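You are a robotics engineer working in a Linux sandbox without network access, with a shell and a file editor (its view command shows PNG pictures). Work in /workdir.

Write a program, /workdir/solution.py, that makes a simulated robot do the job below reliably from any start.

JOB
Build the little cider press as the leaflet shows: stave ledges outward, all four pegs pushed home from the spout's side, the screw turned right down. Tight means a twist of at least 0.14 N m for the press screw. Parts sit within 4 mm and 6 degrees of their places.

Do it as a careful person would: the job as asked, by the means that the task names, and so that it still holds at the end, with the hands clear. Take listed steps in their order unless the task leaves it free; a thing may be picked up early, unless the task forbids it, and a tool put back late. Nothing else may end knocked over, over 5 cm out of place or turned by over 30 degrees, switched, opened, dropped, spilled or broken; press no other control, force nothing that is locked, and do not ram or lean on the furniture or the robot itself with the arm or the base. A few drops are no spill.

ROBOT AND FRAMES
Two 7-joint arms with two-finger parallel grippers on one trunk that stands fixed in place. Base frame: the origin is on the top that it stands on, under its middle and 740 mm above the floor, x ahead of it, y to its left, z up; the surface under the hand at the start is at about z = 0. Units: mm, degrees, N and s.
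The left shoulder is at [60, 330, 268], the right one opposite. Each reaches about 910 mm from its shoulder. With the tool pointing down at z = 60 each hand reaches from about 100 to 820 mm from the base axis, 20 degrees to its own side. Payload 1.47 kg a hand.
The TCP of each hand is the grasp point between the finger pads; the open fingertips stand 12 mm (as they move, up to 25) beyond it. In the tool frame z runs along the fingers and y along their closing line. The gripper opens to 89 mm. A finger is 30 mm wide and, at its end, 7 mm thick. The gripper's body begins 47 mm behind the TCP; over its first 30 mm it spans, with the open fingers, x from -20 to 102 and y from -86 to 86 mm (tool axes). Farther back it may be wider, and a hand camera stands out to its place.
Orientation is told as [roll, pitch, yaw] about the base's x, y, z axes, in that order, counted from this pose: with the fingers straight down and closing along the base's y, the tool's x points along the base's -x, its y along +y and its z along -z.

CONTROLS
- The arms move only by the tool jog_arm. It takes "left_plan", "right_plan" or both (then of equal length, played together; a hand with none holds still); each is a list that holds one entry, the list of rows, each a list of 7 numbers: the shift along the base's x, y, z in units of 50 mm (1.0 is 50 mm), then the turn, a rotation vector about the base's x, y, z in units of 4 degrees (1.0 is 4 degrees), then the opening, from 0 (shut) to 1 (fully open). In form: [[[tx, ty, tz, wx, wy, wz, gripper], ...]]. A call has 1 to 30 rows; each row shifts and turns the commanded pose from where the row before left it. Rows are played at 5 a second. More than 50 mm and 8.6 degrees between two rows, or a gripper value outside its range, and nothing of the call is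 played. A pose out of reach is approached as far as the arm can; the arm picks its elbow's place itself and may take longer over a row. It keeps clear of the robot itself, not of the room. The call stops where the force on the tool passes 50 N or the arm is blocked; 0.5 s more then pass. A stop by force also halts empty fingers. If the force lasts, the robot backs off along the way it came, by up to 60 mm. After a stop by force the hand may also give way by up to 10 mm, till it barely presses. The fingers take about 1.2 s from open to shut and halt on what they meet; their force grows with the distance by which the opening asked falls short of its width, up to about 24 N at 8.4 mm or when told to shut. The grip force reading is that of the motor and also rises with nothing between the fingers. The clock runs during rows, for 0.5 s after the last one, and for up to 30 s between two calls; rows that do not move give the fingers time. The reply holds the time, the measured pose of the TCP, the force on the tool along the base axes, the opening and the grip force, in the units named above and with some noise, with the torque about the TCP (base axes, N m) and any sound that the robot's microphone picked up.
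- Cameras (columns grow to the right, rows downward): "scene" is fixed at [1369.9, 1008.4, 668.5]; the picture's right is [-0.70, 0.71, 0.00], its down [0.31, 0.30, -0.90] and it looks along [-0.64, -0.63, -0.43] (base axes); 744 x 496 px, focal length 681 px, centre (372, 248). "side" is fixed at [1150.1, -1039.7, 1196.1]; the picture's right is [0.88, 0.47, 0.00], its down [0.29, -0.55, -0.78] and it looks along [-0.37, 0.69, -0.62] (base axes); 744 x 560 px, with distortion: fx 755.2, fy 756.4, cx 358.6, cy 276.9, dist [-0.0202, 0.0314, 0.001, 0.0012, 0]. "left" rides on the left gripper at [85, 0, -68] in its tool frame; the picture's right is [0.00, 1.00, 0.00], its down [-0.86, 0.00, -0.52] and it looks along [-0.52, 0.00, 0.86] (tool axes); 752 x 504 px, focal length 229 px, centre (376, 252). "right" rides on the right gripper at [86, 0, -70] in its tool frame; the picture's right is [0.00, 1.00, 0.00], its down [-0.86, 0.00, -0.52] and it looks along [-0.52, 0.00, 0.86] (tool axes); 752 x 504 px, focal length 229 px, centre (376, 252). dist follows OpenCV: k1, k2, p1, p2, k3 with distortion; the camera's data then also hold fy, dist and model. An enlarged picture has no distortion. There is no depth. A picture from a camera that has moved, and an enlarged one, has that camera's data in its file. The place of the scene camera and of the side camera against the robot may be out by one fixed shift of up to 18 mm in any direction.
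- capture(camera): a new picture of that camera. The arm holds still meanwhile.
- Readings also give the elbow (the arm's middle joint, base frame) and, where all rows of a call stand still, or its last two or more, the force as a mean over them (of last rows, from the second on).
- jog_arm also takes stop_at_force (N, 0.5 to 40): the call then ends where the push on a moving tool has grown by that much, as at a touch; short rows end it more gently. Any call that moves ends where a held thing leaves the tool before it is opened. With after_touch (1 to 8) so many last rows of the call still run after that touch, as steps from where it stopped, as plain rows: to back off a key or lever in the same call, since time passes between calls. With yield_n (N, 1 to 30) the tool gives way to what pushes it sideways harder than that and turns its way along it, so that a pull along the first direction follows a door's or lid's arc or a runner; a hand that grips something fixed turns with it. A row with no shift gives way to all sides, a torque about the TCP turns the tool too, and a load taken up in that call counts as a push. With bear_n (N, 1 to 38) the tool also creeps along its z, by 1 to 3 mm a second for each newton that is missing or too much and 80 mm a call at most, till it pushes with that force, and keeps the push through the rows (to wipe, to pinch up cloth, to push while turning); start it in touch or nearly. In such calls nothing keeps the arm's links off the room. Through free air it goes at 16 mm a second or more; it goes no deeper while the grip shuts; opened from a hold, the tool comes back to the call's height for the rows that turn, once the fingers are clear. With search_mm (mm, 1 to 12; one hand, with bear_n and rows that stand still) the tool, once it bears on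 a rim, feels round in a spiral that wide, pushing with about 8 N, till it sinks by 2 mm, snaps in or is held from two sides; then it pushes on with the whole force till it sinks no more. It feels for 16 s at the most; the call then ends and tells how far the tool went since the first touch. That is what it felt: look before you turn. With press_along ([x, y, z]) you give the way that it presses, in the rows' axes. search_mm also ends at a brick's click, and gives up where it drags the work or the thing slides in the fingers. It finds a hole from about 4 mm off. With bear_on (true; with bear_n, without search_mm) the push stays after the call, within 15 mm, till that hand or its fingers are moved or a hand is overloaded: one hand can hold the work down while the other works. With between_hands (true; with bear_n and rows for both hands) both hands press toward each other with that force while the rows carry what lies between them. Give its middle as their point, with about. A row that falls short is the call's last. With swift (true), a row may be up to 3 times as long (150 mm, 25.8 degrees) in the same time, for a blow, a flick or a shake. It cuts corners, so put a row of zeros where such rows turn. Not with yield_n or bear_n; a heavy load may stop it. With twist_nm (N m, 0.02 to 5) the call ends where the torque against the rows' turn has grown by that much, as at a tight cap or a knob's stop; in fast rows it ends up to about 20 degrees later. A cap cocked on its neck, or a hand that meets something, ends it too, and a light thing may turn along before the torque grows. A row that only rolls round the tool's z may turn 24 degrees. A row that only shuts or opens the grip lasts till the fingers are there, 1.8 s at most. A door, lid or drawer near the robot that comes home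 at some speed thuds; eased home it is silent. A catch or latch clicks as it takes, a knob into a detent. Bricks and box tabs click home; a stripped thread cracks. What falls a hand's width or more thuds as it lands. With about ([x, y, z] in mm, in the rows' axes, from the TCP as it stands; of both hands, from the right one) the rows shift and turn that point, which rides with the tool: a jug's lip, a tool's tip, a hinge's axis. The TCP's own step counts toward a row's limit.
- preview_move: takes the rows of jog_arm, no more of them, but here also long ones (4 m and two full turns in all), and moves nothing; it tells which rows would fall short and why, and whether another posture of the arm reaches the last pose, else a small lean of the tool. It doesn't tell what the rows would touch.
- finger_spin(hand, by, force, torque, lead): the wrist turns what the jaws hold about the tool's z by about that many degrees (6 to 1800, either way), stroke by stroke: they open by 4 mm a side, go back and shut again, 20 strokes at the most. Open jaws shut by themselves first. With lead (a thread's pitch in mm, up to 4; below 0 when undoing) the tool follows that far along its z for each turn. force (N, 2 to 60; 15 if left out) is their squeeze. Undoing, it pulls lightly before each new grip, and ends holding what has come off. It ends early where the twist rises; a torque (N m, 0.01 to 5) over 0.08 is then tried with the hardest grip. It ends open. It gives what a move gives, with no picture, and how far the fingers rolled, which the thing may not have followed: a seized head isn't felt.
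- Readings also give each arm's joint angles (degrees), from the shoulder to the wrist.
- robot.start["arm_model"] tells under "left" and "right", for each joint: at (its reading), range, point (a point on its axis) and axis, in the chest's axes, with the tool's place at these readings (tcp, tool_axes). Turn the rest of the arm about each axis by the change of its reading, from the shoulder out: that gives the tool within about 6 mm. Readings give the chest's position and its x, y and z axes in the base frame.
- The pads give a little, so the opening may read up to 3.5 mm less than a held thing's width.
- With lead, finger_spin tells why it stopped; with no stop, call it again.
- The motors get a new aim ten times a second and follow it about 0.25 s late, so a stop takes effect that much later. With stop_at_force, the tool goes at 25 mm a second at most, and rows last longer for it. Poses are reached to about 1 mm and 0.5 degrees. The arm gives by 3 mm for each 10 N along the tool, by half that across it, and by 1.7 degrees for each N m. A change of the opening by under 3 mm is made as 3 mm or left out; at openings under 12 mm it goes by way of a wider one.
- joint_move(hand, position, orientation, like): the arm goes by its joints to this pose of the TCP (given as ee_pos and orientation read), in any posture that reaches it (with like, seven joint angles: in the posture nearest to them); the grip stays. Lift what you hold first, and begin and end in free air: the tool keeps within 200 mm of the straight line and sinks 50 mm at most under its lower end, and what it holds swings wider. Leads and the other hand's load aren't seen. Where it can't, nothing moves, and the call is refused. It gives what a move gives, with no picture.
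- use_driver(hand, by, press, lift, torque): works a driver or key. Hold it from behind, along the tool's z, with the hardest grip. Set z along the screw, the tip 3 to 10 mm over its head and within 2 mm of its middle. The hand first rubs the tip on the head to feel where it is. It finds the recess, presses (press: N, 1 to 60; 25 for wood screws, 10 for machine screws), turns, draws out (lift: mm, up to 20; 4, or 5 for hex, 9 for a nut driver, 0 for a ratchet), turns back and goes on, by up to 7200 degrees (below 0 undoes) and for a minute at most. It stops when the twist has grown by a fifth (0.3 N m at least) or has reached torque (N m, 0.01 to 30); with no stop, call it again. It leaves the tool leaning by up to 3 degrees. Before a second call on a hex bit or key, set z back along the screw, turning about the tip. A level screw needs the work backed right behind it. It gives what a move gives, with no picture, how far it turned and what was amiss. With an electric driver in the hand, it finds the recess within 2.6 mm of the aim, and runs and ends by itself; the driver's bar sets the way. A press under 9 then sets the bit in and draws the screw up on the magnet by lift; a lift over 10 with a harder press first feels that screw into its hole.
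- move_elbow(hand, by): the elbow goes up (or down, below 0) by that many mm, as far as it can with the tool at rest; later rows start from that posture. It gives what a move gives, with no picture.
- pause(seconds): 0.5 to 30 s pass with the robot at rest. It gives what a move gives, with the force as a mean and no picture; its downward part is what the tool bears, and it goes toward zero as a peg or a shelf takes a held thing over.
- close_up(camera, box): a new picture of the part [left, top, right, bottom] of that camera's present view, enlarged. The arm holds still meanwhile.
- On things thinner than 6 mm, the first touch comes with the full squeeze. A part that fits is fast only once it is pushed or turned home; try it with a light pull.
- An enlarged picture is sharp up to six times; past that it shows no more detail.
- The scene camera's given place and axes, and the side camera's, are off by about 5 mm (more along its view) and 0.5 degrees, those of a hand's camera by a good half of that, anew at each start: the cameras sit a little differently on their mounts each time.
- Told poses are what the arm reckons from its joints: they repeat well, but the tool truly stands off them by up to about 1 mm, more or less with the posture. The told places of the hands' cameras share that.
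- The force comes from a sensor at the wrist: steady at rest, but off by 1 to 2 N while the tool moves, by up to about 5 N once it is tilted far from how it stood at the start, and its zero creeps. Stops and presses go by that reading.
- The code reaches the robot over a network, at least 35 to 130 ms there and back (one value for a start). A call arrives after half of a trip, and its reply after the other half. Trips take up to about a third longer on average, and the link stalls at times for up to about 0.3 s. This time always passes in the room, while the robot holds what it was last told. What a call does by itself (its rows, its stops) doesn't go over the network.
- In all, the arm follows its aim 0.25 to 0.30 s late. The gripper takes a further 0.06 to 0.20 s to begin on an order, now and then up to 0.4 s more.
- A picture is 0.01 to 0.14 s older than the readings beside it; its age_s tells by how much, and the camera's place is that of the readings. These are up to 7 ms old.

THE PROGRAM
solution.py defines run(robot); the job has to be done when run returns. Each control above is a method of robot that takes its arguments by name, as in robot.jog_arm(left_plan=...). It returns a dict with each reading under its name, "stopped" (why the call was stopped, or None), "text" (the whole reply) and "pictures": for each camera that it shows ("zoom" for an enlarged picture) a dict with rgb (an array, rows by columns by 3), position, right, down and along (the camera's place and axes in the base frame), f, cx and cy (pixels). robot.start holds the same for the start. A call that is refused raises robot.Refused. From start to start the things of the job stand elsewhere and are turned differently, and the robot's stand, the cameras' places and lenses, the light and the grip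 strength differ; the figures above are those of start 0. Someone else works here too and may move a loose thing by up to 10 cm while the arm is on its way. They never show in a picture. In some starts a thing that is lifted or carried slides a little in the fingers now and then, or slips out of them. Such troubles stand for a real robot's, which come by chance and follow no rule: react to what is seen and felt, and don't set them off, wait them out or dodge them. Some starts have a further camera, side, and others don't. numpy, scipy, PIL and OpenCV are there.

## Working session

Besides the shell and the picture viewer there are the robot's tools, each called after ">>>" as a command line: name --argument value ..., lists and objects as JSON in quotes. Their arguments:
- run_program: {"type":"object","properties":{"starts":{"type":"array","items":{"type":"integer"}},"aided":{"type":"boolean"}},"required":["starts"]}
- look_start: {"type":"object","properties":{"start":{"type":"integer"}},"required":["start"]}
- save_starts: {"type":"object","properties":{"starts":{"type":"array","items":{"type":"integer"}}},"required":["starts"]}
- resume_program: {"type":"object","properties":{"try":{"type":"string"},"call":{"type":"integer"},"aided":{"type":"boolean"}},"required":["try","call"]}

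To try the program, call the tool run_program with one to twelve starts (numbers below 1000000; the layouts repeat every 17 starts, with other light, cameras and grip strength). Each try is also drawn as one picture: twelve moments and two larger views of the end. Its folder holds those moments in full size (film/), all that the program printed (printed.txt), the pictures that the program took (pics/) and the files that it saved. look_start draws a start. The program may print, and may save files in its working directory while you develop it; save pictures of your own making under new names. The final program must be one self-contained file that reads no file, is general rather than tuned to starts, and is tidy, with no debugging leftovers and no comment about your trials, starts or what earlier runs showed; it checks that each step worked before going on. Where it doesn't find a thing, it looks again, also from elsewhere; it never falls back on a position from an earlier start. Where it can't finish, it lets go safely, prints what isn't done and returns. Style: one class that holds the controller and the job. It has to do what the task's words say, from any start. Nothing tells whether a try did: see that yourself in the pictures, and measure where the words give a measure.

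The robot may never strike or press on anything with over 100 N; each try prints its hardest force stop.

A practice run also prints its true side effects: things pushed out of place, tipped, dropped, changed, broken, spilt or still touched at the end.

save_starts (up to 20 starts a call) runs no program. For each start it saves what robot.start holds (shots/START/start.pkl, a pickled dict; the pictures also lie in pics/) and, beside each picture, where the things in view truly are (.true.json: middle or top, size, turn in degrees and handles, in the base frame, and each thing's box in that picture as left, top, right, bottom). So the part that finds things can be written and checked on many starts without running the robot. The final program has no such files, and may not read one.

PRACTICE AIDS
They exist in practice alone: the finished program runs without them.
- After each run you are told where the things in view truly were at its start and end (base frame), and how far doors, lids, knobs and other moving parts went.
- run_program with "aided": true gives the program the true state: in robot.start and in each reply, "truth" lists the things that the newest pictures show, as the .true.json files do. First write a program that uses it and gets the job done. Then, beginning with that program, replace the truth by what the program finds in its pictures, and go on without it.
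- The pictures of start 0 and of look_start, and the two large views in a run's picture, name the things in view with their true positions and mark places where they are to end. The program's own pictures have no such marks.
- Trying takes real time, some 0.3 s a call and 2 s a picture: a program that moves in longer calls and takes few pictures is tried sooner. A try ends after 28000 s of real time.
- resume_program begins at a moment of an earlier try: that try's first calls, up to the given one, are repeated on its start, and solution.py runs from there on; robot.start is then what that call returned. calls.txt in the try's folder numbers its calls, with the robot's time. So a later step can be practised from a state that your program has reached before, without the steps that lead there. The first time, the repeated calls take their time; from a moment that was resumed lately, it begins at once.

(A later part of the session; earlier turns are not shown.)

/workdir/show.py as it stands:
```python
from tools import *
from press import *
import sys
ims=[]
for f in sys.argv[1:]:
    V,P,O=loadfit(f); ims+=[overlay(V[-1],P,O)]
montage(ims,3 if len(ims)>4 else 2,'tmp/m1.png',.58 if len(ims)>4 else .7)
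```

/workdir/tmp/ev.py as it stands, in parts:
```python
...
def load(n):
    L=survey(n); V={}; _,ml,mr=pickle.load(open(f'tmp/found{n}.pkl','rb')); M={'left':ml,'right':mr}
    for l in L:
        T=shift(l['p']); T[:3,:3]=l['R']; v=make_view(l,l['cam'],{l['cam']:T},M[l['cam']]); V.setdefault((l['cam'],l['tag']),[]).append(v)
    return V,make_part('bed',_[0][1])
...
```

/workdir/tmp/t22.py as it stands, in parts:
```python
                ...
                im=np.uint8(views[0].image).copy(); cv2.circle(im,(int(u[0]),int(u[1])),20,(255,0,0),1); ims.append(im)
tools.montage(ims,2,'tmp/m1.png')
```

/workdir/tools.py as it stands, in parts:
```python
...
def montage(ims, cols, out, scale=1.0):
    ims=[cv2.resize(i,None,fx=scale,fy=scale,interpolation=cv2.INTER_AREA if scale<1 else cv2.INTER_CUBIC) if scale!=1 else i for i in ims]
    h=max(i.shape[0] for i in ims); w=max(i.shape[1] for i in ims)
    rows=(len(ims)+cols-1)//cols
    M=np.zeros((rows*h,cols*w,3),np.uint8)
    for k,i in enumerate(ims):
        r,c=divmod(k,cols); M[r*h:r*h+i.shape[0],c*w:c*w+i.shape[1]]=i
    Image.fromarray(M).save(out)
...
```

```bash
cd /workdir; cat > tmp/sc.py <<'E'
"""./p tmp/sc.py 'RUN/fitNNNN_scan' ... : first views of scans, with the known parts drawn"""
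import sys,tools,glob,pickle,cv2,numpy as np
from press import *
ims=[]
for a in sys.argv[1:]:
    f=glob.glob('runs/'+a+'*')[0]; V,(P,O)=pickle.load(open(f,'rb')); v=V[0]
    im=cv2.imdecode(v['image'],1); im=(255*(im/255.)**.75).astype(np.uint8); cv2.putText(im,a[4:],(5,20),0,.6,(255,255,255),2); ims.append(im)
tools.montage(ims,2,'tmp/m1.png')
E
./p tmp/sc.py 038_start153/fit0288 038_start153/fit0346 038_start159/fit0335 038_start158/fit0644 038_start156/fit0619 038_start157/fit1358;  grep leant runs/038_start160/log.txt | cut -c1-330
```

```text
390 jog_a r 654.7 [400.3, -376.4, 65.2] [145.4, 90.0, 55.5] F [-0.31, -0.48, 1.52] T [0.11, 0.03, -0.01] g 11.2 ['the right upper arm leant on something, up to 5 N']
391 jog_a r 656.3 [400.2, -376.8, 63.8] [130.5, 90.0, 40.6] F [-0.02, -0.28, -0.15] T [0.11, 0.01, 0.01] g 19.9 ['the right upper arm leant on something, up to 6 N']
392 jog_a r 658.3 [400.1, -426.4, 64.6] [107.5, 90.0, 17.5] F [0.19, -0.37, -0.85] T [0.14, 0.01, 0.02] g 19.9 ['the right upper arm leant on something, up to 20 N']
394 jog_a r 689.7 [400.2, -426.1, 150.2] [136.9, 90.0, 47.0] F [-0.08, -0.07, -0.03] T [0.1, 0.0, 0.01] g 19.9 ['the right upper arm leant on something, up to 20 N']
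```

View /workdir/tmp/m1.png

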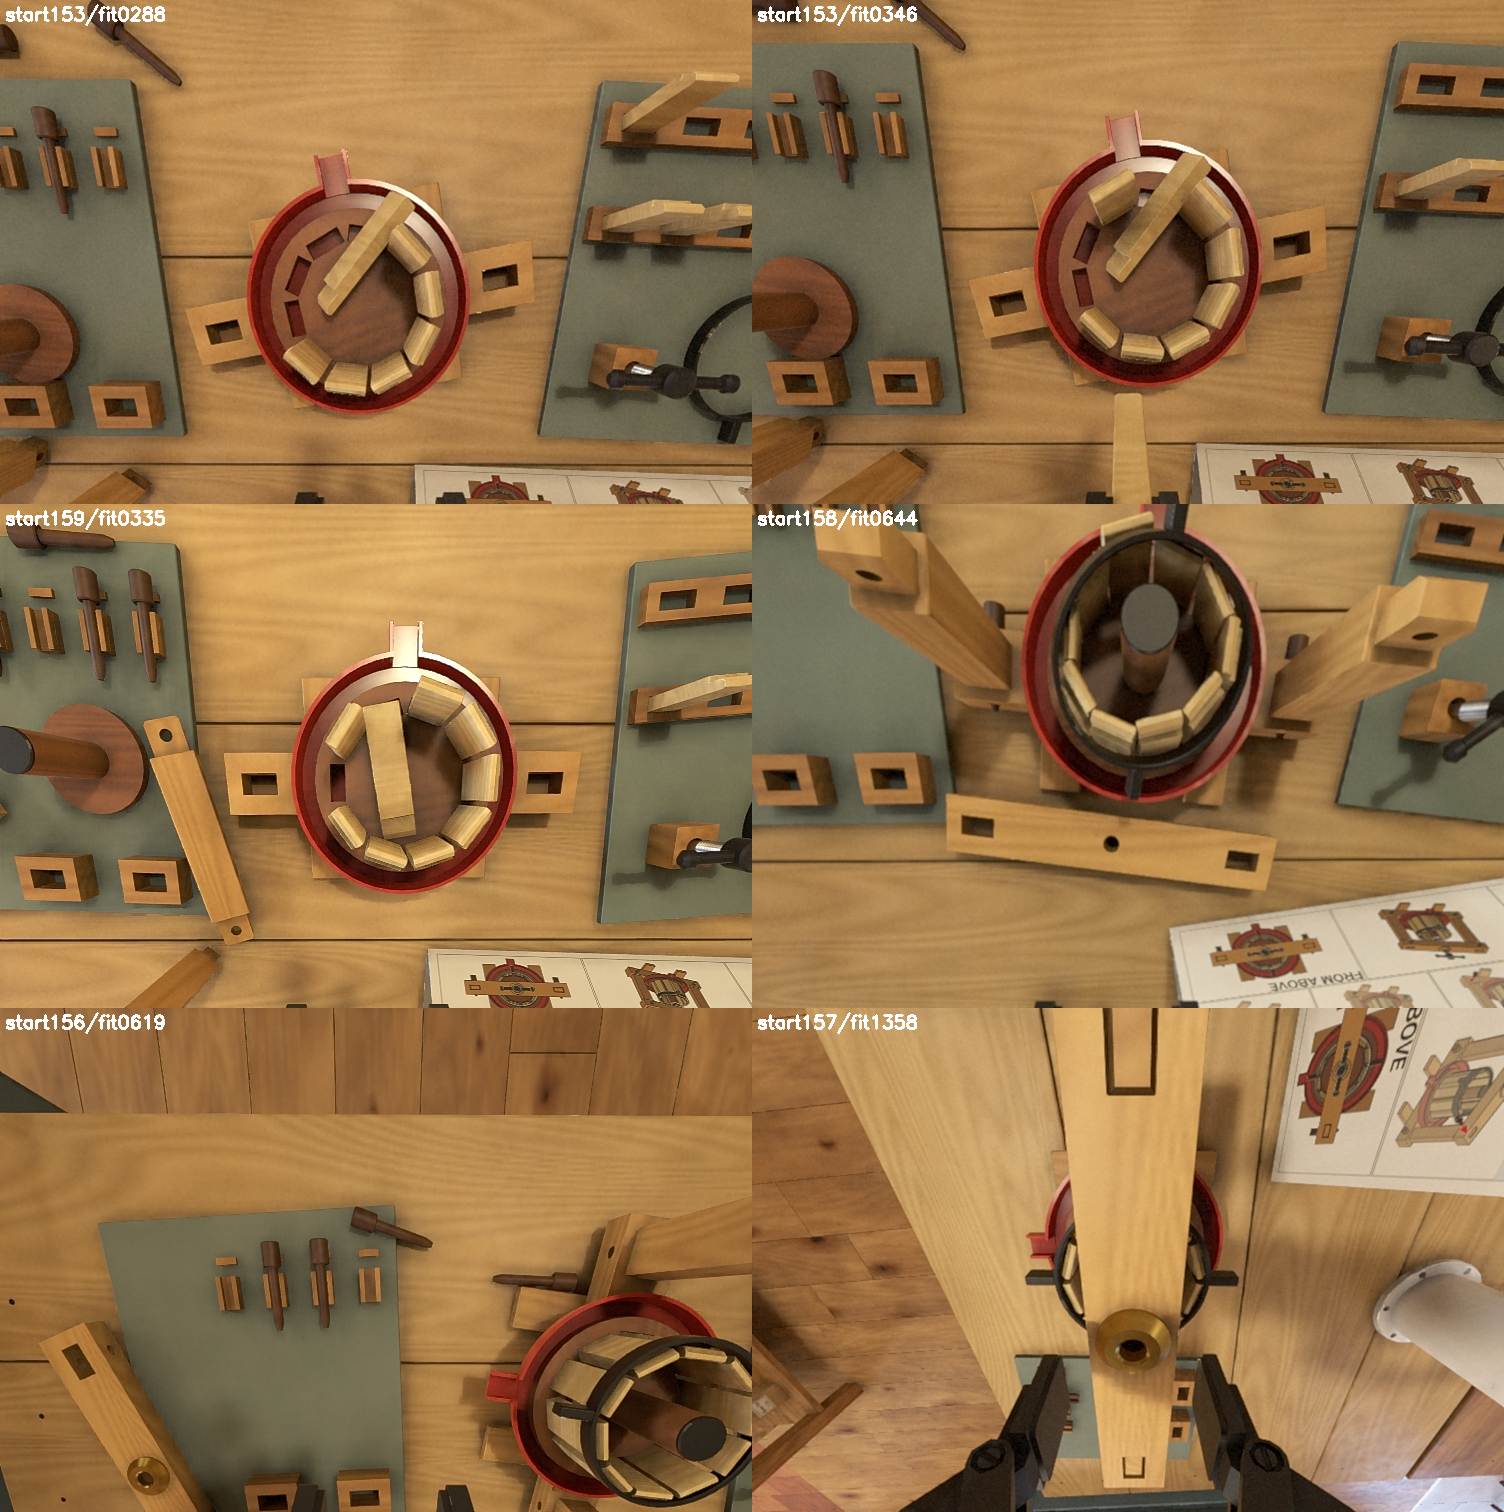

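```bash
cd /workdir; ./lh 038_start158 405 500 150| head -30; for f in $(grep -l 'slipped out' runs/0[23][0-7]*/log.txt runs/02[89]*/log.txt); do echo $f; grep -B4 'slipped out' $f | grep -v '^#s\|^# put\|^--' | cut -c1-75 | head -5; done 2>/dev/null | head -70
```

```text
406 #  sits True short 0.3
406 # inspect hoop ([429.3, -181.9, 9.9], [83.5, 0.6, 0.6]) right grip ([0.0, -77.0, 26.9], [-90.0, 0.0, 180.0]) 8
412 #  fit inspect hoop [ 0.71  0.97  1.   -0.47 -0.56  0.29] s0.65/0.65
418 # put hoop right cost 2.0 [10]
422 # EXC the hoop slipped out of the right hand
433 # 434 survey_again [477.  67. 275.] new [('hoop', ([487.1, 0.7, 34.7], [-149.6, -21.1, -14.9]), np.float64(0.62)), ('screw', ([424.7, -54.5, 115.3
433 # inspect hoop ([487.1, 0.7, 34.7], [-149.6, -21.1, -14.9]) right grip ([0.0, -77.0, 26.9], [90.0, 0.0, 180.0]) 8
438 #  fit inspect hoop [-0.15 -0.9   1.72 -0.27 -1.64  0.36] s0.64/0.68
444 # put hoop right cost 0.7 [10]
454 #  enter True [ 0.49  0.26  0.62  0.3   0.19 -0.08]
456 #  sits True short 0.5
470 # 471 survey_again [453. 196.   0.] new [] missing {} 31
470 # inspect plate ([480.2, 473.7, 11.2], [-18.8, -0.3, 0.3]) left grip ([0.0, 0.0, 98.8], [90.0, 0.0, 180.0]) 30
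475 #  fit inspect plate [-0.2   0.17 -0.02 -0.24  0.39  0.  ] s0.69/0.65
481 # put plate left cost 0.0 [11]
492 #  enter True [-0.16 -0.57  0.32  0.08 -0.01  0.23]
494 #  sits True short 0.4
494 # inspect upright ([297.0, 519.3, 0.7], [-84.5, 0.1, 0.2]) left grip ([0.0, 8.2, 164.2], [90.0, 30.0, 180.0]) 36
500 #  fit inspect upright [ 0.75  0.69  0.48 -0.22 -0.11 -1.55] s0.59/0.63
runs/026_start0/log.txt
595 jog_a l 1072.2 [420.4, -51.8, 164.8] [0.1, 0.1, 102.1] F [-0.96, -0.49,
596 jog_a l 1075.0 [420.3, -52.0, 119.8] [0.1, 0.1, 102.1] F [-0.85, -0.53,
597 jog_a l 1076.8 [420.3, -52.0, 119.9] [0.1, 0.1, 102.6] F [-0.9, -0.46, 
598 jog_a l 1078.8 [420.3, -51.9, 149.0] [0.1, 0.2, 102.6] F [-1.1, -0.2, 0
# EXC the screw slipped out of the left hand
runs/026_start2/log.txt
513 jog_a l 899.5 [681.8, 430.3, 79.7] [0.0, 4.9, 91.7] F [-0.46, -0.11, -0
514 jog_a l 902.5 [681.9, 426.0, 35.4] [0.0, 4.9, 91.7] F [0.02, 0.13, 0.24
515 jog_a l 904.2 [682.1, 426.0, 36.3] [0.0, 4.8, 91.7] F [-0.52, -0.45, 1.
516 jog_a l 905.4 [681.5, 426.3, 43.8] [0.0, 4.9, 91.7] F [-0.2, -0.2, -0.3
# EXC the peg slipped out of the left hand
runs/035_start113/log.txt
# 776 aside upright
777 joint l 1790.8 [244.8, 632.5, 240.2] [-0.1, -30.8, -134.5] F [-0.1, -0.
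778 jog_a l 1792.2 [245.0, 633.3, 175.5] [-0.1, -31.0, -134.5] F [0.0, 0.1,
# EXC the upright slipped out of the left hand
runs/037_start142/log.txt
122 jog_a r 168.6 [614.9, -228.0, 103.1] [0.1, 0.1, 94.6] F [0.2, -0.25, 0.
123 jog_a r 170.4 [614.9, -228.0, 103.1] [0.1, 0.1, 94.6] F [0.21, -0.31, 0
124 jog_a r 172.2 [614.8, -228.1, 111.4] [0.1, 0.1, 94.6] F [0.15, -0.23, -
125 jog_a r 174.5 [614.8, -227.9, 147.9] [0.1, 0.1, 94.6] F [-0.12, -0.4, -
# EXC the stave slipped out of the right hand
runs/037_start147/log.txt
516 jog_a l 852.3 [666.5, 479.1, 40.6] [0.2, -10.2, 103.3] F [-0.16, -0.47,
517 jog_a l 855.2 [667.3, 478.8, 77.8] [0.2, -10.2, 103.2] F [-0.13, -0.48,
518 jog_a l 857.4 [666.6, 478.7, 211.4] [-0.1, -10.2, 103.2] F [-0.26, -0.6
# EXC the peg slipped out of the left hand
runs/037_start149/log.txt
603 jog_a l 1013.6 [516.0, 646.5, 37.5] [5.6, -2.5, -153.6] F [0.04, -0.93,
604 jog_a l 1015.5 [516.4, 646.4, 45.6] [5.6, -2.4, -153.6] F [-0.07, -0.6,
605 jog_a l 1018.0 [516.7, 646.6, 82.0] [5.6, -2.3, -153.6] F [-0.05, -0.66
606 jog_a l 1019.8 [517.0, 646.7, 72.8] [5.6, -2.4, -153.6] F [-0.2, -0.6, 
# EXC the beam slipped out of the left hand
runs/037_start150/log.txt
523 jog_a l 829.4 [622.3, 477.5, 52.0] [-0.3, -15.1, 179.8] F [-0.11, -0.53
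524 jog_a l 832.0 [622.3, 478.2, 88.6] [-0.3, -15.1, 179.8] F [-0.08, -0.56
525 jog_a l 833.8 [622.7, 477.7, 120.3] [0.0, -14.9, 179.7] F [-0.3, -0.58,
# EXC the peg slipped out of the left hand
runs/029_start11/log.txt
464 jog_a r 882.2 [529.7, -71.5, 84.1] [0.6, -15.1, -92.2] F [0.13, -0.16, 
465 jog_a r 884.6 [529.9, -71.5, 180.2] [0.6, -15.2, -92.2] F [0.57, 0.26, 
466 joint r 887.2 [582.8, 56.1, 167.5] [0.0, 62.5, -81.3] F [0.5, -0.4, -0.
# EXC the stave slipped out of the right hand
runs/029_start13/log.txt
103 jog_a r 166.5 [408.2, 266.8, 240.5] [-14.3, -6.1, 95.0] F [-0.1, -0.48,
104 joint r 170.4 [489.0, -350.1, 239.8] [0.0, -30.0, 179.9] F [-0.5, 0.0, 
105 jog_a r 172.0 [489.5, -350.1, 156.7] [0.1, -30.2, 179.9] F [-0.2, -0.1,
# EXC the upright slipped out of the right hand
522 jog_a r 1192.9 [530.0, -106.5, 40.9] [6.2, 30.4, 93.7] F [-3.45, -0.04,
runs/029_start14/log.txt
386 jog_a l 677.8 [473.4, 480.5, 154.6] [0.1, 0.0, 90.8] F [0.34, -0.46, 0.
387 jog_a l 680.9 [473.4, 480.3, 109.3] [0.1, 0.0, 90.8] F [0.3, -0.52, 0.1
388 jog_a l 682.5 [473.5, 480.3, 109.5] [0.0, -0.1, 90.8] F [0.33, -0.46, 0
389 jog_a l 684.9 [474.4, 480.3, 146.3] [0.0, -0.1, 90.8] F [0.1, -0.3, 0.0
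# EXC the plate slipped out of the left hand
runs/029_start15/log.txt
406 jog_a r 658.9 [323.8, 361.4, 37.6] [23.6, 0.1, -33.3] F [-0.69, -1.54, 
407 jog_a r 662.0 [323.0, 362.0, 81.7] [23.6, 0.1, -33.3] F [-0.64, -1.31, 
408 jog_a r 664.9 [323.2, 361.8, 252.8] [23.7, 0.2, -33.3] F [-0.6, -1.2, -
# EXC the upright slipped out of the right hand
runs/029_start6/log.txt
167 jog_a r 251.6 [606.2, -127.5, 147.0] [0.0, 0.2, -84.2] F [0.06, 0.18, -
168 jog_a r 254.3 [606.1, -127.5, 102.4] [0.0, 0.2, -84.2] F [0.07, 0.01, -
169 jog_a r 255.9 [606.1, -127.5, 102.5] [0.0, 0.2, -84.2] F [0.01, 0.06, 0
170 jog_a r 258.4 [605.7, -127.2, 143.3] [0.1, 0.3, -84.2] F [0.0, 0.2, -0.
# EXC the stave slipped out of the right hand
```

```bash
cd /workdir; grep -v '^[0-9]' runs/038_start154/log.txt | grep -n 'drop plan' | head -1; ./lh 038_start154 520 1020 140 | grep -v 'sits' | head -60
```

```text
1:# drop plan {('peg', 2), ('upright', 0), ('stave', 3), ('upright', 1)}
521 # put hoop left cost 2.8 [10]
531 #  enter True [ 0.19 -0.23  0.78  0.28 -0.06 -0.32]
545 # 546 survey_again [436. 191.   0.] new [] missing {} 38
545 # inspect plate ([451.8, 464.5, 10.6], [119.7, -0.4, -0.5]) left grip ([0.0, 0.0, 98.8], [-45.0, 0.0, 180.0]) 30
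550 #  fit inspect plate [-0.48 -0.12  0.28  0.68  0.47  0.  ] s0.69/0.65
556 # put plate left cost 1.7 [11]
567 #  enter True [-0.29 -0.71  0.13 -0.02 -0.2   0.13]
569 # inspect upright ([296.5, 514.4, 1.9], [-29.6, 0.1, -0.1]) left grip ([0.0, 8.2, 164.2], [90.0, 30.0, 180.0]) 36
575 #  fit inspect upright [ 0.16  1.24 -1.38 -0.15  0.01 -0.38] s0.64/0.63
581 # put upright left cost 4.0 [12]
584 # EXC the upright slipped out of the left hand
595 # 596 survey_again [302. 523. 309.] new [('upright', ([296.8, 513.9, 1.1], [-35.7, 0.2, 0.0]), np.float64(0.59))] missing {} 22
595 # inspect upright ([296.8, 513.9, 1.1], [-35.7, 0.2, 0.0]) left grip ([0.0, 8.2, 164.2], [90.0, 30.0, 180.0]) 36
600 #  fit inspect upright [ 0.6   0.31 -0.94 -0.09 -0.18 -0.23] s0.64/0.61
606 # put upright left cost 4.0 [12]
616 #  enter True [-0.5   0.22  0.57 -0.    0.14  0.01]
618 # inspect upright ([299.6, 420.8, 0.3], [73.6, -0.1, 0.2]) left grip ([0.0, -11.6, 161.6], [-90.0, 45.0, 180.0]) 36
625 #  fit inspect upright [-0.32 -0.39 -0.41  0.01  0.05 -0.56] s0.67/0.71
631 # put upright left cost 4.5 [13]
645 #  enter False [ 0.6   0.08 15.65 -0.04 -0.22 -0.32]
654 #  enter False [-1.29  0.41 15.57  0.06  0.52  0.28]
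663 #  enter False [ 0.58  0.76 15.62  0.05 -0.51  0.19]
672 #  enter False [-0.03 -0.28 15.6   0.11  0.25 -0.32]
681 #  enter False [ 0.15  0.24 14.75 -0.13  0.1   0.34]
690 #  enter False [-0.06  0.66 15.07  0.11  0.04 -0.24]
699 #  enter False [ 0.02  0.87 15.77 -0.06 -0.3   0.16]
708 #  enter False [ 0.51  0.68 16.78 -0.13  0.11  0.16]
717 #  enter False [-0.36  0.26 16.71  0.32 -0.13 -0.36]
726 #  enter False [-0.8  -0.41 15.4  -0.23  0.33  0.25]
735 #  enter False [ 0.04  0.14 16.    0.22 -0.45 -0.33]
744 #  enter False [ 0.41  0.12 16.48 -0.34 -0.03 -0.05]
753 #  enter False [-0.45  0.88 16.76  0.35  0.55  0.59]
762 #  enter False [-0.24 -0.24 15.73 -0.08  0.06  0.15]
771 #  enter False [ 0.7  -0.24 16.16 -0.05 -0.71 -0.44]
780 #  enter False [ 0.35  0.14 16.84 -0.07  0.15  0.31]
789 #  enter False [ 0.59  0.49 17.2   0.18  0.58  0.1 ]
801 # 802 survey_again [454. 308.  21.] new [] missing {} 23
801 # EXC the upright did not go into its place
801 # put upright left cost 6.0 [13]
812 #  enter False [ 0.06 -0.67 15.66 -0.04  0.12  0.07]
822 #  enter False [-0.78  0.38 15.19 -0.05 -0.05  0.01]
832 #  enter False [ 0.57 -0.02 14.86 -0.11 -0.25  0.13]
842 #  enter False [-0.07  0.51 16.77  0.    0.03  0.08]
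852 #  enter False [-0.06 -0.52 15.75 -0.04  0.1  -0.27]
862 #  enter False [ 0.13  0.82 15.55  0.22 -0.01  0.28]
872 #  enter False [-0.08 -0.43 16.03 -0.13 -0.04 -0.13]
882 #  enter False [ 0.29  0.22 16.76  0.13  0.24  0.22]
892 #  enter False [ 0.45 -0.42 15.43 -0.01 -0.21 -0.2 ]
902 #  enter False [ 0.5  -0.36 15.89 -0.   -0.08  0.47]
912 #  enter False [-0.27 -0.36 15.65 -0.02 -0.21 -0.36]
922 #  enter False [ 0.32  0.16 18.29  0.05  0.35  0.27]
932 #  enter False [-0.14 -1.29 16.46 -0.36  0.19  0.35]
942 #  enter False [-0.29  0.06 26.87  0.41 -0.11  0.21]
952 #  enter False [-0.01  0.6  16.03 -0.11 -0.11 -0.04]
962 #  enter False [ 0.49 -0.15 16.83  0.07 -0.08  0.05]
972 #  enter False [ 0.63  0.12 17.64 -0.07  0.17 -0.1 ]
984 # 985 survey_again [455. 307.  21.] new [] missing {} 15
984 # EXC the upright did not go into its place
984 # 985 aside upright
984 # put upright left cost -1 ([299.9, 420.4, -0.1], [73.0, -0.1, 0.2])
```

```bash
cd /workdir; ./lg 038_start154 631 655 200 | head -40; ./p tmp/sc.py 038_start154/fit0802 038_start154/fit0985; cp tmp/m1.png tmp/m2.png; ./p show.py '038_start154/fit064*held*' '038_start154/fit065*held*'
```

```text
631 l 1153.5 [311.7,416.7,206.8] [0.0,-45.3,163.1] F [-0.84,1.2,-1.96] T [-0.14,0.02,0.06] g 36.0 
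# put upright left cost 4.5 [13]
632 l 1155.0 [311.7,416.7,206.7] [0.0,-45.3,163.1] F [-0.82,1.21,-2.08] T [-0.1,0.02,0.02] g 36.0 
633 l 1157.9 [378.8,382.0,230.6] [-0.7,-44.8,167.5] F [-0.89,1.21,-1.94] T [-0.12,0.01,0.03] g 36.0 
634 l 1160.2 [378.8,382.0,230.5] [-0.7,-44.8,167.4] F [-0.9,1.2,-0.86] T [-0.09,0.02,0.02] g 48.3 
635 l 1163.0 [378.8,382.1,230.6] [-0.7,-44.8,167.5] F [-0.86,1.18,-0.53] T [-0.08,0.02,0.01] g 36.0 
636 joint l 1164.7 [466.7,306.2,254.0] [-0.3,-45.0,171.0] F [-0.6,0.9,-1.8] T [-0.09,0.02,0.02] g 36.0 
637 l 1166.0 [466.6,306.2,253.9] [-0.3,-44.9,171.0] F [-0.65,1.14,-1.8] T [-0.11,0.03,0.04] g 36.0 
# fit guide bed [-0.36 -0.36 0.07 -0. -0. 0.12] 0.64
# fit held upright [10.96 0.02 8.88 0.02 -0.07 -0.02] s0.50/0.45 19s
641 l 1173.7 [465.4,306.0,268.3] [-0.3,-44.9,171.0] F [-0.69,1.1,-1.84] T [-0.1,0.04,0.03] g 36.0 
642 l 1176.4 [465.5,305.8,232.0] [-0.3,-44.9,171.0] F [-0.43,1.16,-1.63] T [-0.1,-0.04,0.03] g 36.0 
# fit guide bed [-0.01 -0.15 0.11 -0. -0. -0.01] 0.68
644 l 1178.1 [465.2,305.7,229.6] [-0.3,-44.9,171.0] F [-0.58,1.06,-1.87] T [-0.14,-0.02,0.07] g 36.0 
645 l 1181.1 [465.3,306.0,213.8] [-0.3,-44.9,171.0] F [-1.1,1.2,0.1] T [-0.11,-0.01,0.03] g 36.0 ["row 12: F
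# enter False [ 0.6 0.08 15.65 -0.04 -0.22 -0.32]
646 l 1185.1 [465.0,305.3,276.2] [0.4,-45.1,171.0] F [-0.55,1.13,-1.75] T [-0.14,0.0,0.06] g 36.0 
647 l 1186.4 [465.2,305.2,268.1] [0.4,-45.1,171.0] F [-0.61,1.15,-1.99] T [-0.12,0.0,0.04] g 36.0 
# fit guide bed [ 0.09 -0.09 -0.06 -0. -0. -0.07] 0.72
# fit held upright [11.22 0.01 8.49 0.13 0.04 -0.16] s0.49/0.48 27s
651 l 1195.8 [466.1,306.2,232.0] [0.2,-45.2,171.2] F [-0.4,2.3,-1.55] T [0.21,0.0,0.04] g 36.0 
# fit guide bed [-0.02 -0.1 0.18 -0. -0. 0.01] 0.72
653 l 1197.5 [465.2,306.2,229.6] [0.4,-45.1,170.9] F [-0.19,2.53,-2.13] T [0.16,-0.1,-0.02] g 36.0 
654 l 1200.6 [465.4,307.7,213.7] [1.0,-45.1,170.6] F [-1.0,1.5,-0.1] T [-0.1,0.0,0.08] g 36.0 ["row 13: F
# enter False [-1.29 0.41 15.57 0.06 0.52 0.28]
655 l 1204.6 [465.5,305.8,276.1] [-0.1,-44.9,171.3] F [-0.79,1.04,-1.84] T [-0.09,-0.01,0.0] g 36.0 
```

View /workdir/tmp/m2.png

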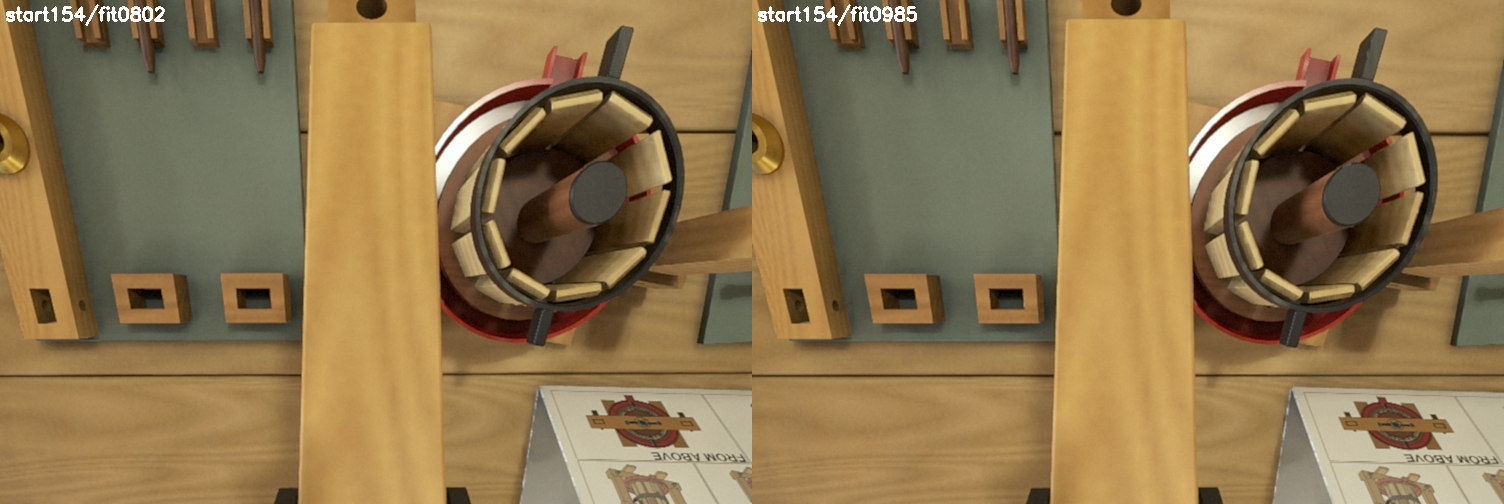

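```bash
cd /workdir; ./lh 038_start161 630 800 150 | head -40;  ./p tmp/sc.py 038_start161/fit0736 038_start161/fit0678 038_start157/fit1177 038_start157/fit1222
```

```text
630 #  fit inspect peg [-2.97  0.17  0.55  0.18  2.75  0.  ] s0.64/0.67
636 # put peg left cost 2.1 [15]
639 # EXC the peg slipped out of the left hand
650 # 651 survey_again [622. 478.  97.] new [('peg', ([656.9, 607.9, 10.1], [129.0, 70.6, -45.2]), np.float64(0.59))] missing {} 22
650 # 651 aside beam
650 # inspect beam ([505.1, 646.5, 7.1], [-4.1, -0.6, -11.0]) left grip ([0.0, 0.0, 29.0], [180.0, 0.0, 180.0]) 48
655 #  fit inspect beam [-0.24 -0.71  0.14 -0.54 -0.43 -0.19] s0.65/0.74
661 # put beam left cost 0.0 ([670.0, 190.0, 0.0], [90.0, 0.0, 0.0])
666 # EXC the beam slipped out of the left hand
667 # 667 aside peg
667 # inspect peg ([656.9, 607.9, 10.1], [175.9, 76.5, 0.0]) left grip ([-21.2, 0.0, 25.7], [180.0, 75.0, 180.0]) 8.6
671 #  fit inspect peg [-2.71  2.36  0.57 -1.01  1.3  -0.02] s0.66/0.66
677 # put peg left cost 10.9 ([658.0, 268.0, 8.0], [45.0, 90.0, 0.0])
685 #  enter True [ 5.23 -0.35  0.35 -0.3   0.07 -0.2 ]
687 #  sits True short [ 3.76 -0.6  -0.72 -0.32  0.8  -0.21]
687 # inspect peg ([657.9, 267.1, 4.2], [-134.7, 89.2, -180.0]) left grip ([-22.2, -0.0, -19.4], [0.0, 80.0, 0.0]) 16
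692 #  fit inspect peg [-4.26  0.3  -0.37  0.3   3.67  0.01] s0.62/0.71
698 # put peg left cost 7.3 [15]
708 #  enter False [  0.05   0.55 -23.55   0.38   0.34   0.03]
717 #  enter False [ -1.75   0.12 -33.17   0.2    0.74   0.04]
735 # 736 survey_again [501. 315.  35.] new [] missing {'beam': 1} 38
735 # EXC the peg did not go into its place
735 # put peg left cost 8.2 [15]
751 #  enter False [ -2.56   0.5  -37.9   -0.08   0.45  -0.  ]
760 #  enter True [  0.26  -0.24 -10.9    0.19   0.41  -0.29]
762 #  sits True short 30.1
771 #  sits True short 20.3
771 # EXC the peg is not home
780 #  sits True short 20.2
780 # EXC the peg is not home
789 #  sits True short 20.3
789 # EXC the peg is not home
798 #  sits True short 20.4
798 # EXC the peg is not homeTraceback (most recent call last):
  File "/workdir/tmp/sc.py", line 6, in <module>
    f=glob.glob('runs/'+a+'*')[0]; V,(P,O)=pickle.load(open(f,'rb')); v=V[0]
      ~~~~~~~~~~~~~~~~~~~~~~~~^^^
IndexError: list index out of range
```

View /workdir/tmp/m1.png

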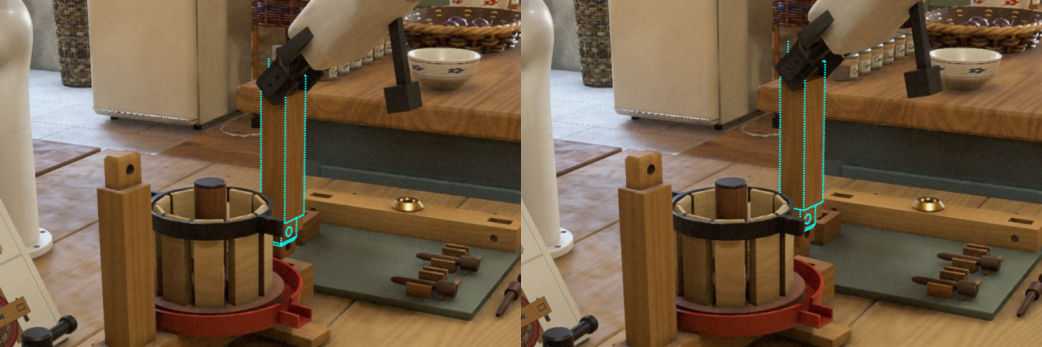

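```bash
cd /workdir; ls runs/038_start157/*scan* | tail -9 | xargs -n1 basename | tr '\n' ' '; ./p tmp/sc.py 038_start161/fit0651 038_start161/fit0736 038_start157/fit1177 038_start157/fit1222 || ./p tmp/sc.py 038_start161/fit0651 038_start161/fit0736; ./lh 038_start157 1150 1260 150 | head -24
```

```text
fit1446_scan.pkl fit1464_scan.pkl fit1477_scan.pkl fit1488_scan.pkl fit1499_scan.pkl fit1517_scan.pkl fit1528_scan.pkl fit1539_scan.pkl fit1550_scan.pkl 1150 #  fit inspect peg [-3.07  1.77 -5.38  0.29  1.08 -0.  ] s0.70/0.65
1150 # inspect peg ([621.7, 484.1, 23.1], [-6.3, 89.6, 180.0]) left grip ([-20.4, -0.0, -21.0], [0.0, 75.0, 0.0]) 16
1155 #  fit inspect peg [ 0.19  0.07  0.04 -0.11 -0.23 -0.  ] s0.70/0.70
1161 # put peg left cost 1.5 [15]
1165 # EXC the peg slipped out of the left hand
1176 # 1177 survey_again [639. 458. 121.] new [('peg', ([623.5, 462.3, 17.2], [-33.8, 87.4, 155.2]), np.float64(0.65))] missing {} 11
1176 # inspect peg ([672.7, 398.5, 8.4], [-110.0, 84.7, -180.0]) left grip ([-18.4, -0.0, -20.4], [0.0, 75.0, 0.0]) 16
1181 #  fit inspect peg [ 0.45 -0.21  0.88 -0.25 -1.09 -0.  ] s0.68/0.73
1186 # 1186 aside peg
1186 # EXC the peg cannot be gripped
1196 # 1197 survey_again [607. 465.  16.] new [('peg', ([623.3, 462.6, 16.5], [-64.5, 89.0, 124.4]), np.float64(0.66))] missing {} 12
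1196 # inspect peg ([672.6, 398.8, 8.5], [-110.2, 84.8, -180.0]) left grip ([-18.4, -0.0, -20.4], [0.0, 75.0, 0.0]) 16
1201 #  fit inspect peg [ 0.15 -0.2   0.52 -0.37 -0.83  0.  ] s0.69/0.73
1206 # 1206 aside peg
1206 # EXC the peg cannot be gripped
1216 # 1217 survey_again [607. 465.  16.] new [('peg', ([623.3, 462.6, 16.8], [-85.3, 88.1, 103.6]), np.float64(0.66))] missing {} 10
1216 # inspect peg ([611.3, 443.3, 27.5], [-6.3, 84.1, -180.0]) left grip ([-21.8, -0.0, -21.3], [0.0, 75.0, 0.0]) 16
1221 #  fit inspect peg [ 3.12  0.87 -3.99  0.43 -2.59 -0.01] s0.58/0.61
1221 # EXC the peg cannot be gripped
1232 # 1233 survey_again [599. 444.  24.] new [] missing {'peg': 1} 16
1243 # 1244 survey_again [620. 480.   0.] new [('peg', ([617.6, 442.2, 20.1], [-119.2, 82.6, 66.9]), np.float64(0.63))] missing {} 14
1243 # inspect peg ([672.5, 398.8, 9.1], [-110.3, 84.1, -180.0]) left grip ([-18.3, -0.0, -26.0], [0.0, 60.0, 0.0]) 16
1248 #  fit inspect peg [ 1.01 -0.42  0.63 -0.59 -1.61  0.  ] s0.71/0.73
1253 # 1253 aside peg
```

View /workdir/tmp/m1.png

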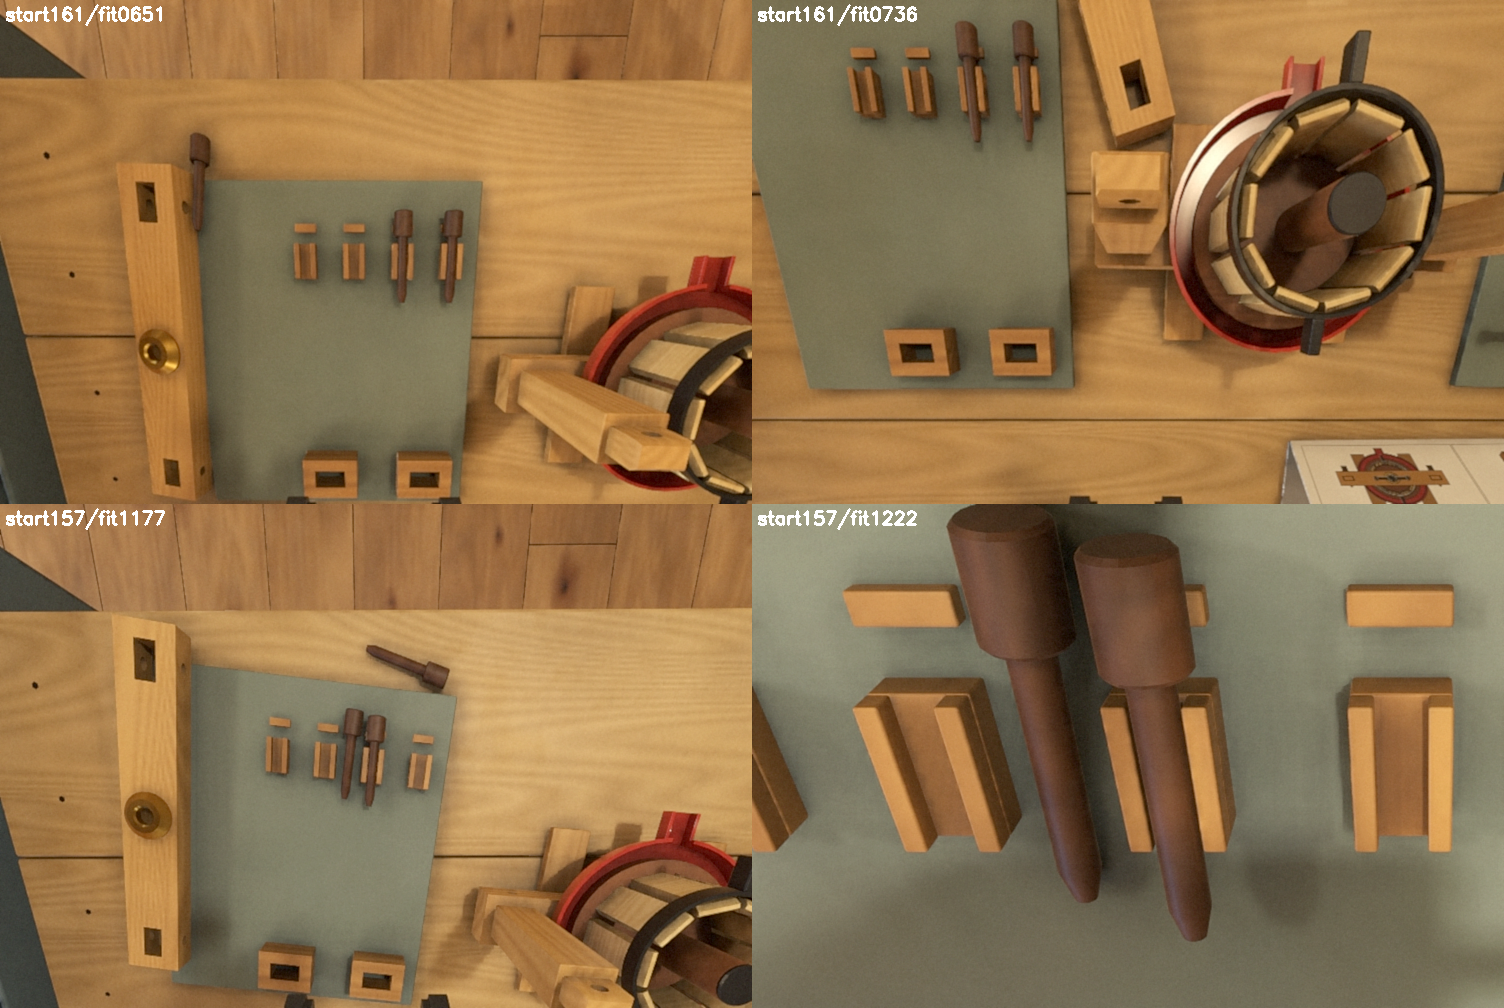

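```bash
cd /workdir; ./lh 038_start157 100 1150 130 | grep -i 'exc\|aside' | head -30; ./lg 038_start157 1182 1186 220; ./lg 038_start157 1202 1206 220;  ./lg 038_start157 1249 1253 220; ./lh 038_start160 370 400; ./lg 038_start160 384 395 120
```

```text
130 # EXC the stave slipped out of the right hand
343 # 345 aside stave
349 # EXC the stave is not where it was
549 # 550 aside upright
560 # EXC the upright slipped out of the left hand
794 # EXC the upright did not go into its place
861 # EXC the upright did not go into its place
891 # EXC the upright did not go into its place
1003 # EXC the upright did not go into its place
1024 # EXC the upright does not sit in its place
1031 # EXC the upright is not where it was
1183 l 2359.4 [664.2,373.6,71.8] [-0.1,-10.9,70.0] F [-0.86,-0.84,-0.03] T [0.18,-0.07,0.0] g 24.1 
1184 l 2361.9 [666.2,380.0,37.3] [0.0,-10.9,70.1] F [-0.8,-0.9,0.6] T [0.18,-0.05,0.0] g 24.1 ["row 9: F
1185 l 2363.1 [666.2,379.7,37.3] [-0.1,-10.9,70.1] F [-0.75,-0.84,0.34] T [0.15,-0.11,-0.01] g 24.1 
1186 l 2365.0 [663.2,370.3,85.8] [-0.1,-10.9,70.0] F [-1.06,-0.96,0.15] T [0.17,-0.13,-0.01] g 24.1 
# EXC the fingers did not close on the peg
#state 1186 ['upright']
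# 1186 aside peg
# EXC the peg cannot be gripped
#state 1186 ['upright']
1203 l 2391.1 [663.7,373.4,72.2] [0.0,-10.5,70.1] F [-0.78,-1.15,0.12] T [0.17,-0.14,-0.01] g 24.1 
1204 l 2393.5 [666.2,380.0,37.2] [0.1,-10.4,70.1] F [-0.9,-1.1,1.0] T [0.16,-0.11,0.0] g 24.1 ["row 9: F
1205 l 2394.8 [666.1,380.1,37.2] [0.0,-10.5,70.1] F [-0.62,-1.23,0.56] T [0.2,-0.11,0.0] g 24.1 
1206 l 2396.8 [662.4,371.3,86.5] [0.0,-10.5,70.1] F [-0.87,-1.21,0.18] T [0.25,-0.1,-0.01] g 24.1 
# EXC the fingers did not close on the peg
#state 1206 ['upright']
# 1206 aside peg
# EXC the peg cannot be gripped
#state 1206 ['upright']
1250 l 2466.2 [658.3,357.7,68.7] [0.1,-25.5,70.2] F [-0.98,-0.92,0.26] T [0.11,-0.14,-0.05] g 24.1 
1251 l 2468.6 [663.5,371.0,38.8] [0.1,-25.5,70.1] F [-1.2,-0.8,0.8] T [0.14,-0.09,-0.04] g 24.1 ["row 9: F
1252 l 2469.8 [663.5,370.7,38.9] [0.1,-25.5,70.1] F [-0.89,-0.8,0.57] T [0.14,-0.09,-0.03] g 24.1 
1253 l 2471.7 [655.6,350.5,84.0] [0.1,-25.5,70.1] F [-1.07,-1.05,0.6] T [0.17,-0.11,-0.03] g 24.1 
# EXC the fingers did not close on the peg
#state 1253 ['upright']
# 1253 aside peg
# inspect peg ([673.1,399.1,8.1],[-109.7,85.7,180.0]) left grip ([-19.9,0.0,20.0],[0.0,90.0,0.0]) 8.6
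375 #  fit inspect stave [ 0.87  3.42 -0.15 -0.03  0.17  0.48] s0.63/0.72
381 # put stave right cost 20.2 ([400.0, -350.0, 0.0], [180.0, 0.0, 0.0])
390 #  enter True [-0.1   0.09 -3.9  -0.01  0.    0.14]
392 #  sits True short [ 0.03  0.52  0.    0.42 -0.07  0.48]
392 # 393 aside stave
392 # inspect stave ([400.0, -350.5, 0.0], [-179.5, -0.1, 0.4]) right grip ([0.0, 0.0, 91.0], [90.0, 0.0, 180.0]) 11
398 #  fit inspect stave [-0.24  0.58  0.23 -0.25  0.07 -0.91] s0.62/0.69
384 r 645.8 [400.0,-368.9,103.0] [147.5,90.0,57.5] F [0.05,-0.05,-1.33] T [0.13,0.0,-0.03] g 10.8 
# fit held stave [-4.89 -0.15 7.07 0.04 0.01 -0. ] s0.69 4s
386 r 647.8 [399.8,-375.8,107.8] [153.7,90.0,63.7] F [0.08,-0.04,-0.55] T [0.07,0.01,0.01] g 10.8 
387 r 650.2 [399.6,-376.1,73.3] [154.8,90.0,64.9] F [0.04,-0.07,-0.9] T [0.08,0.01,-0.02] g 10.8 
389 r 651.7 [401.2,-376.1,71.4] [148.0,90.0,58.0] F [-0.01,0.09,-0.8] T [0.09,0.01,-0.03] g 11.2 
390 r 654.7 [400.3,-376.4,65.2] [145.4,90.0,55.5] F [-0.31,-0.48,1.52] T [0.11,0.03,-0.01] g 11.2 ['the right upper arm 
# enter True [-0.1 0.09 -3.9 -0.01 0. 0.14]
391 r 656.3 [400.2,-376.8,63.8] [130.5,90.0,40.6] F [-0.02,-0.28,-0.15] T [0.11,0.01,0.01] g 19.9 ['the right upper arm 
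392 r 658.3 [400.1,-426.4,64.6] [107.5,90.0,17.5] F [0.19,-0.37,-0.85] T [0.14,0.01,0.02] g 19.9 ['the right upper arm l
# fit sits stave [ 0.13 0.43 2.4 0.44 -0.07 0.34] s0.74
# sits True short [ 0.03 0.52 0. 0.42 -0.07 0.48]
#state 393 ['stave']
# 393 aside stave
# inspect stave ([400.0,-350.5,0.0],[-179.5,-0.1,0.4]) right grip ([0.0,0.0,91.0],[90.0,0.0,180.0]) 11
394 r 689.7 [400.2,-426.1,150.2] [136.9,90.0,47.0] F [-0.08,-0.07,-0.03] T [0.1,0.0,0.01] g 19.9 ['the right upper arm l
395 joint r 695.6 [355.3,-289.6,165.7] [0.1,0.2,90.5] F [0.2,-0.1,-0.4] T [0.01,0.02,-0.02] g 19.9 
```

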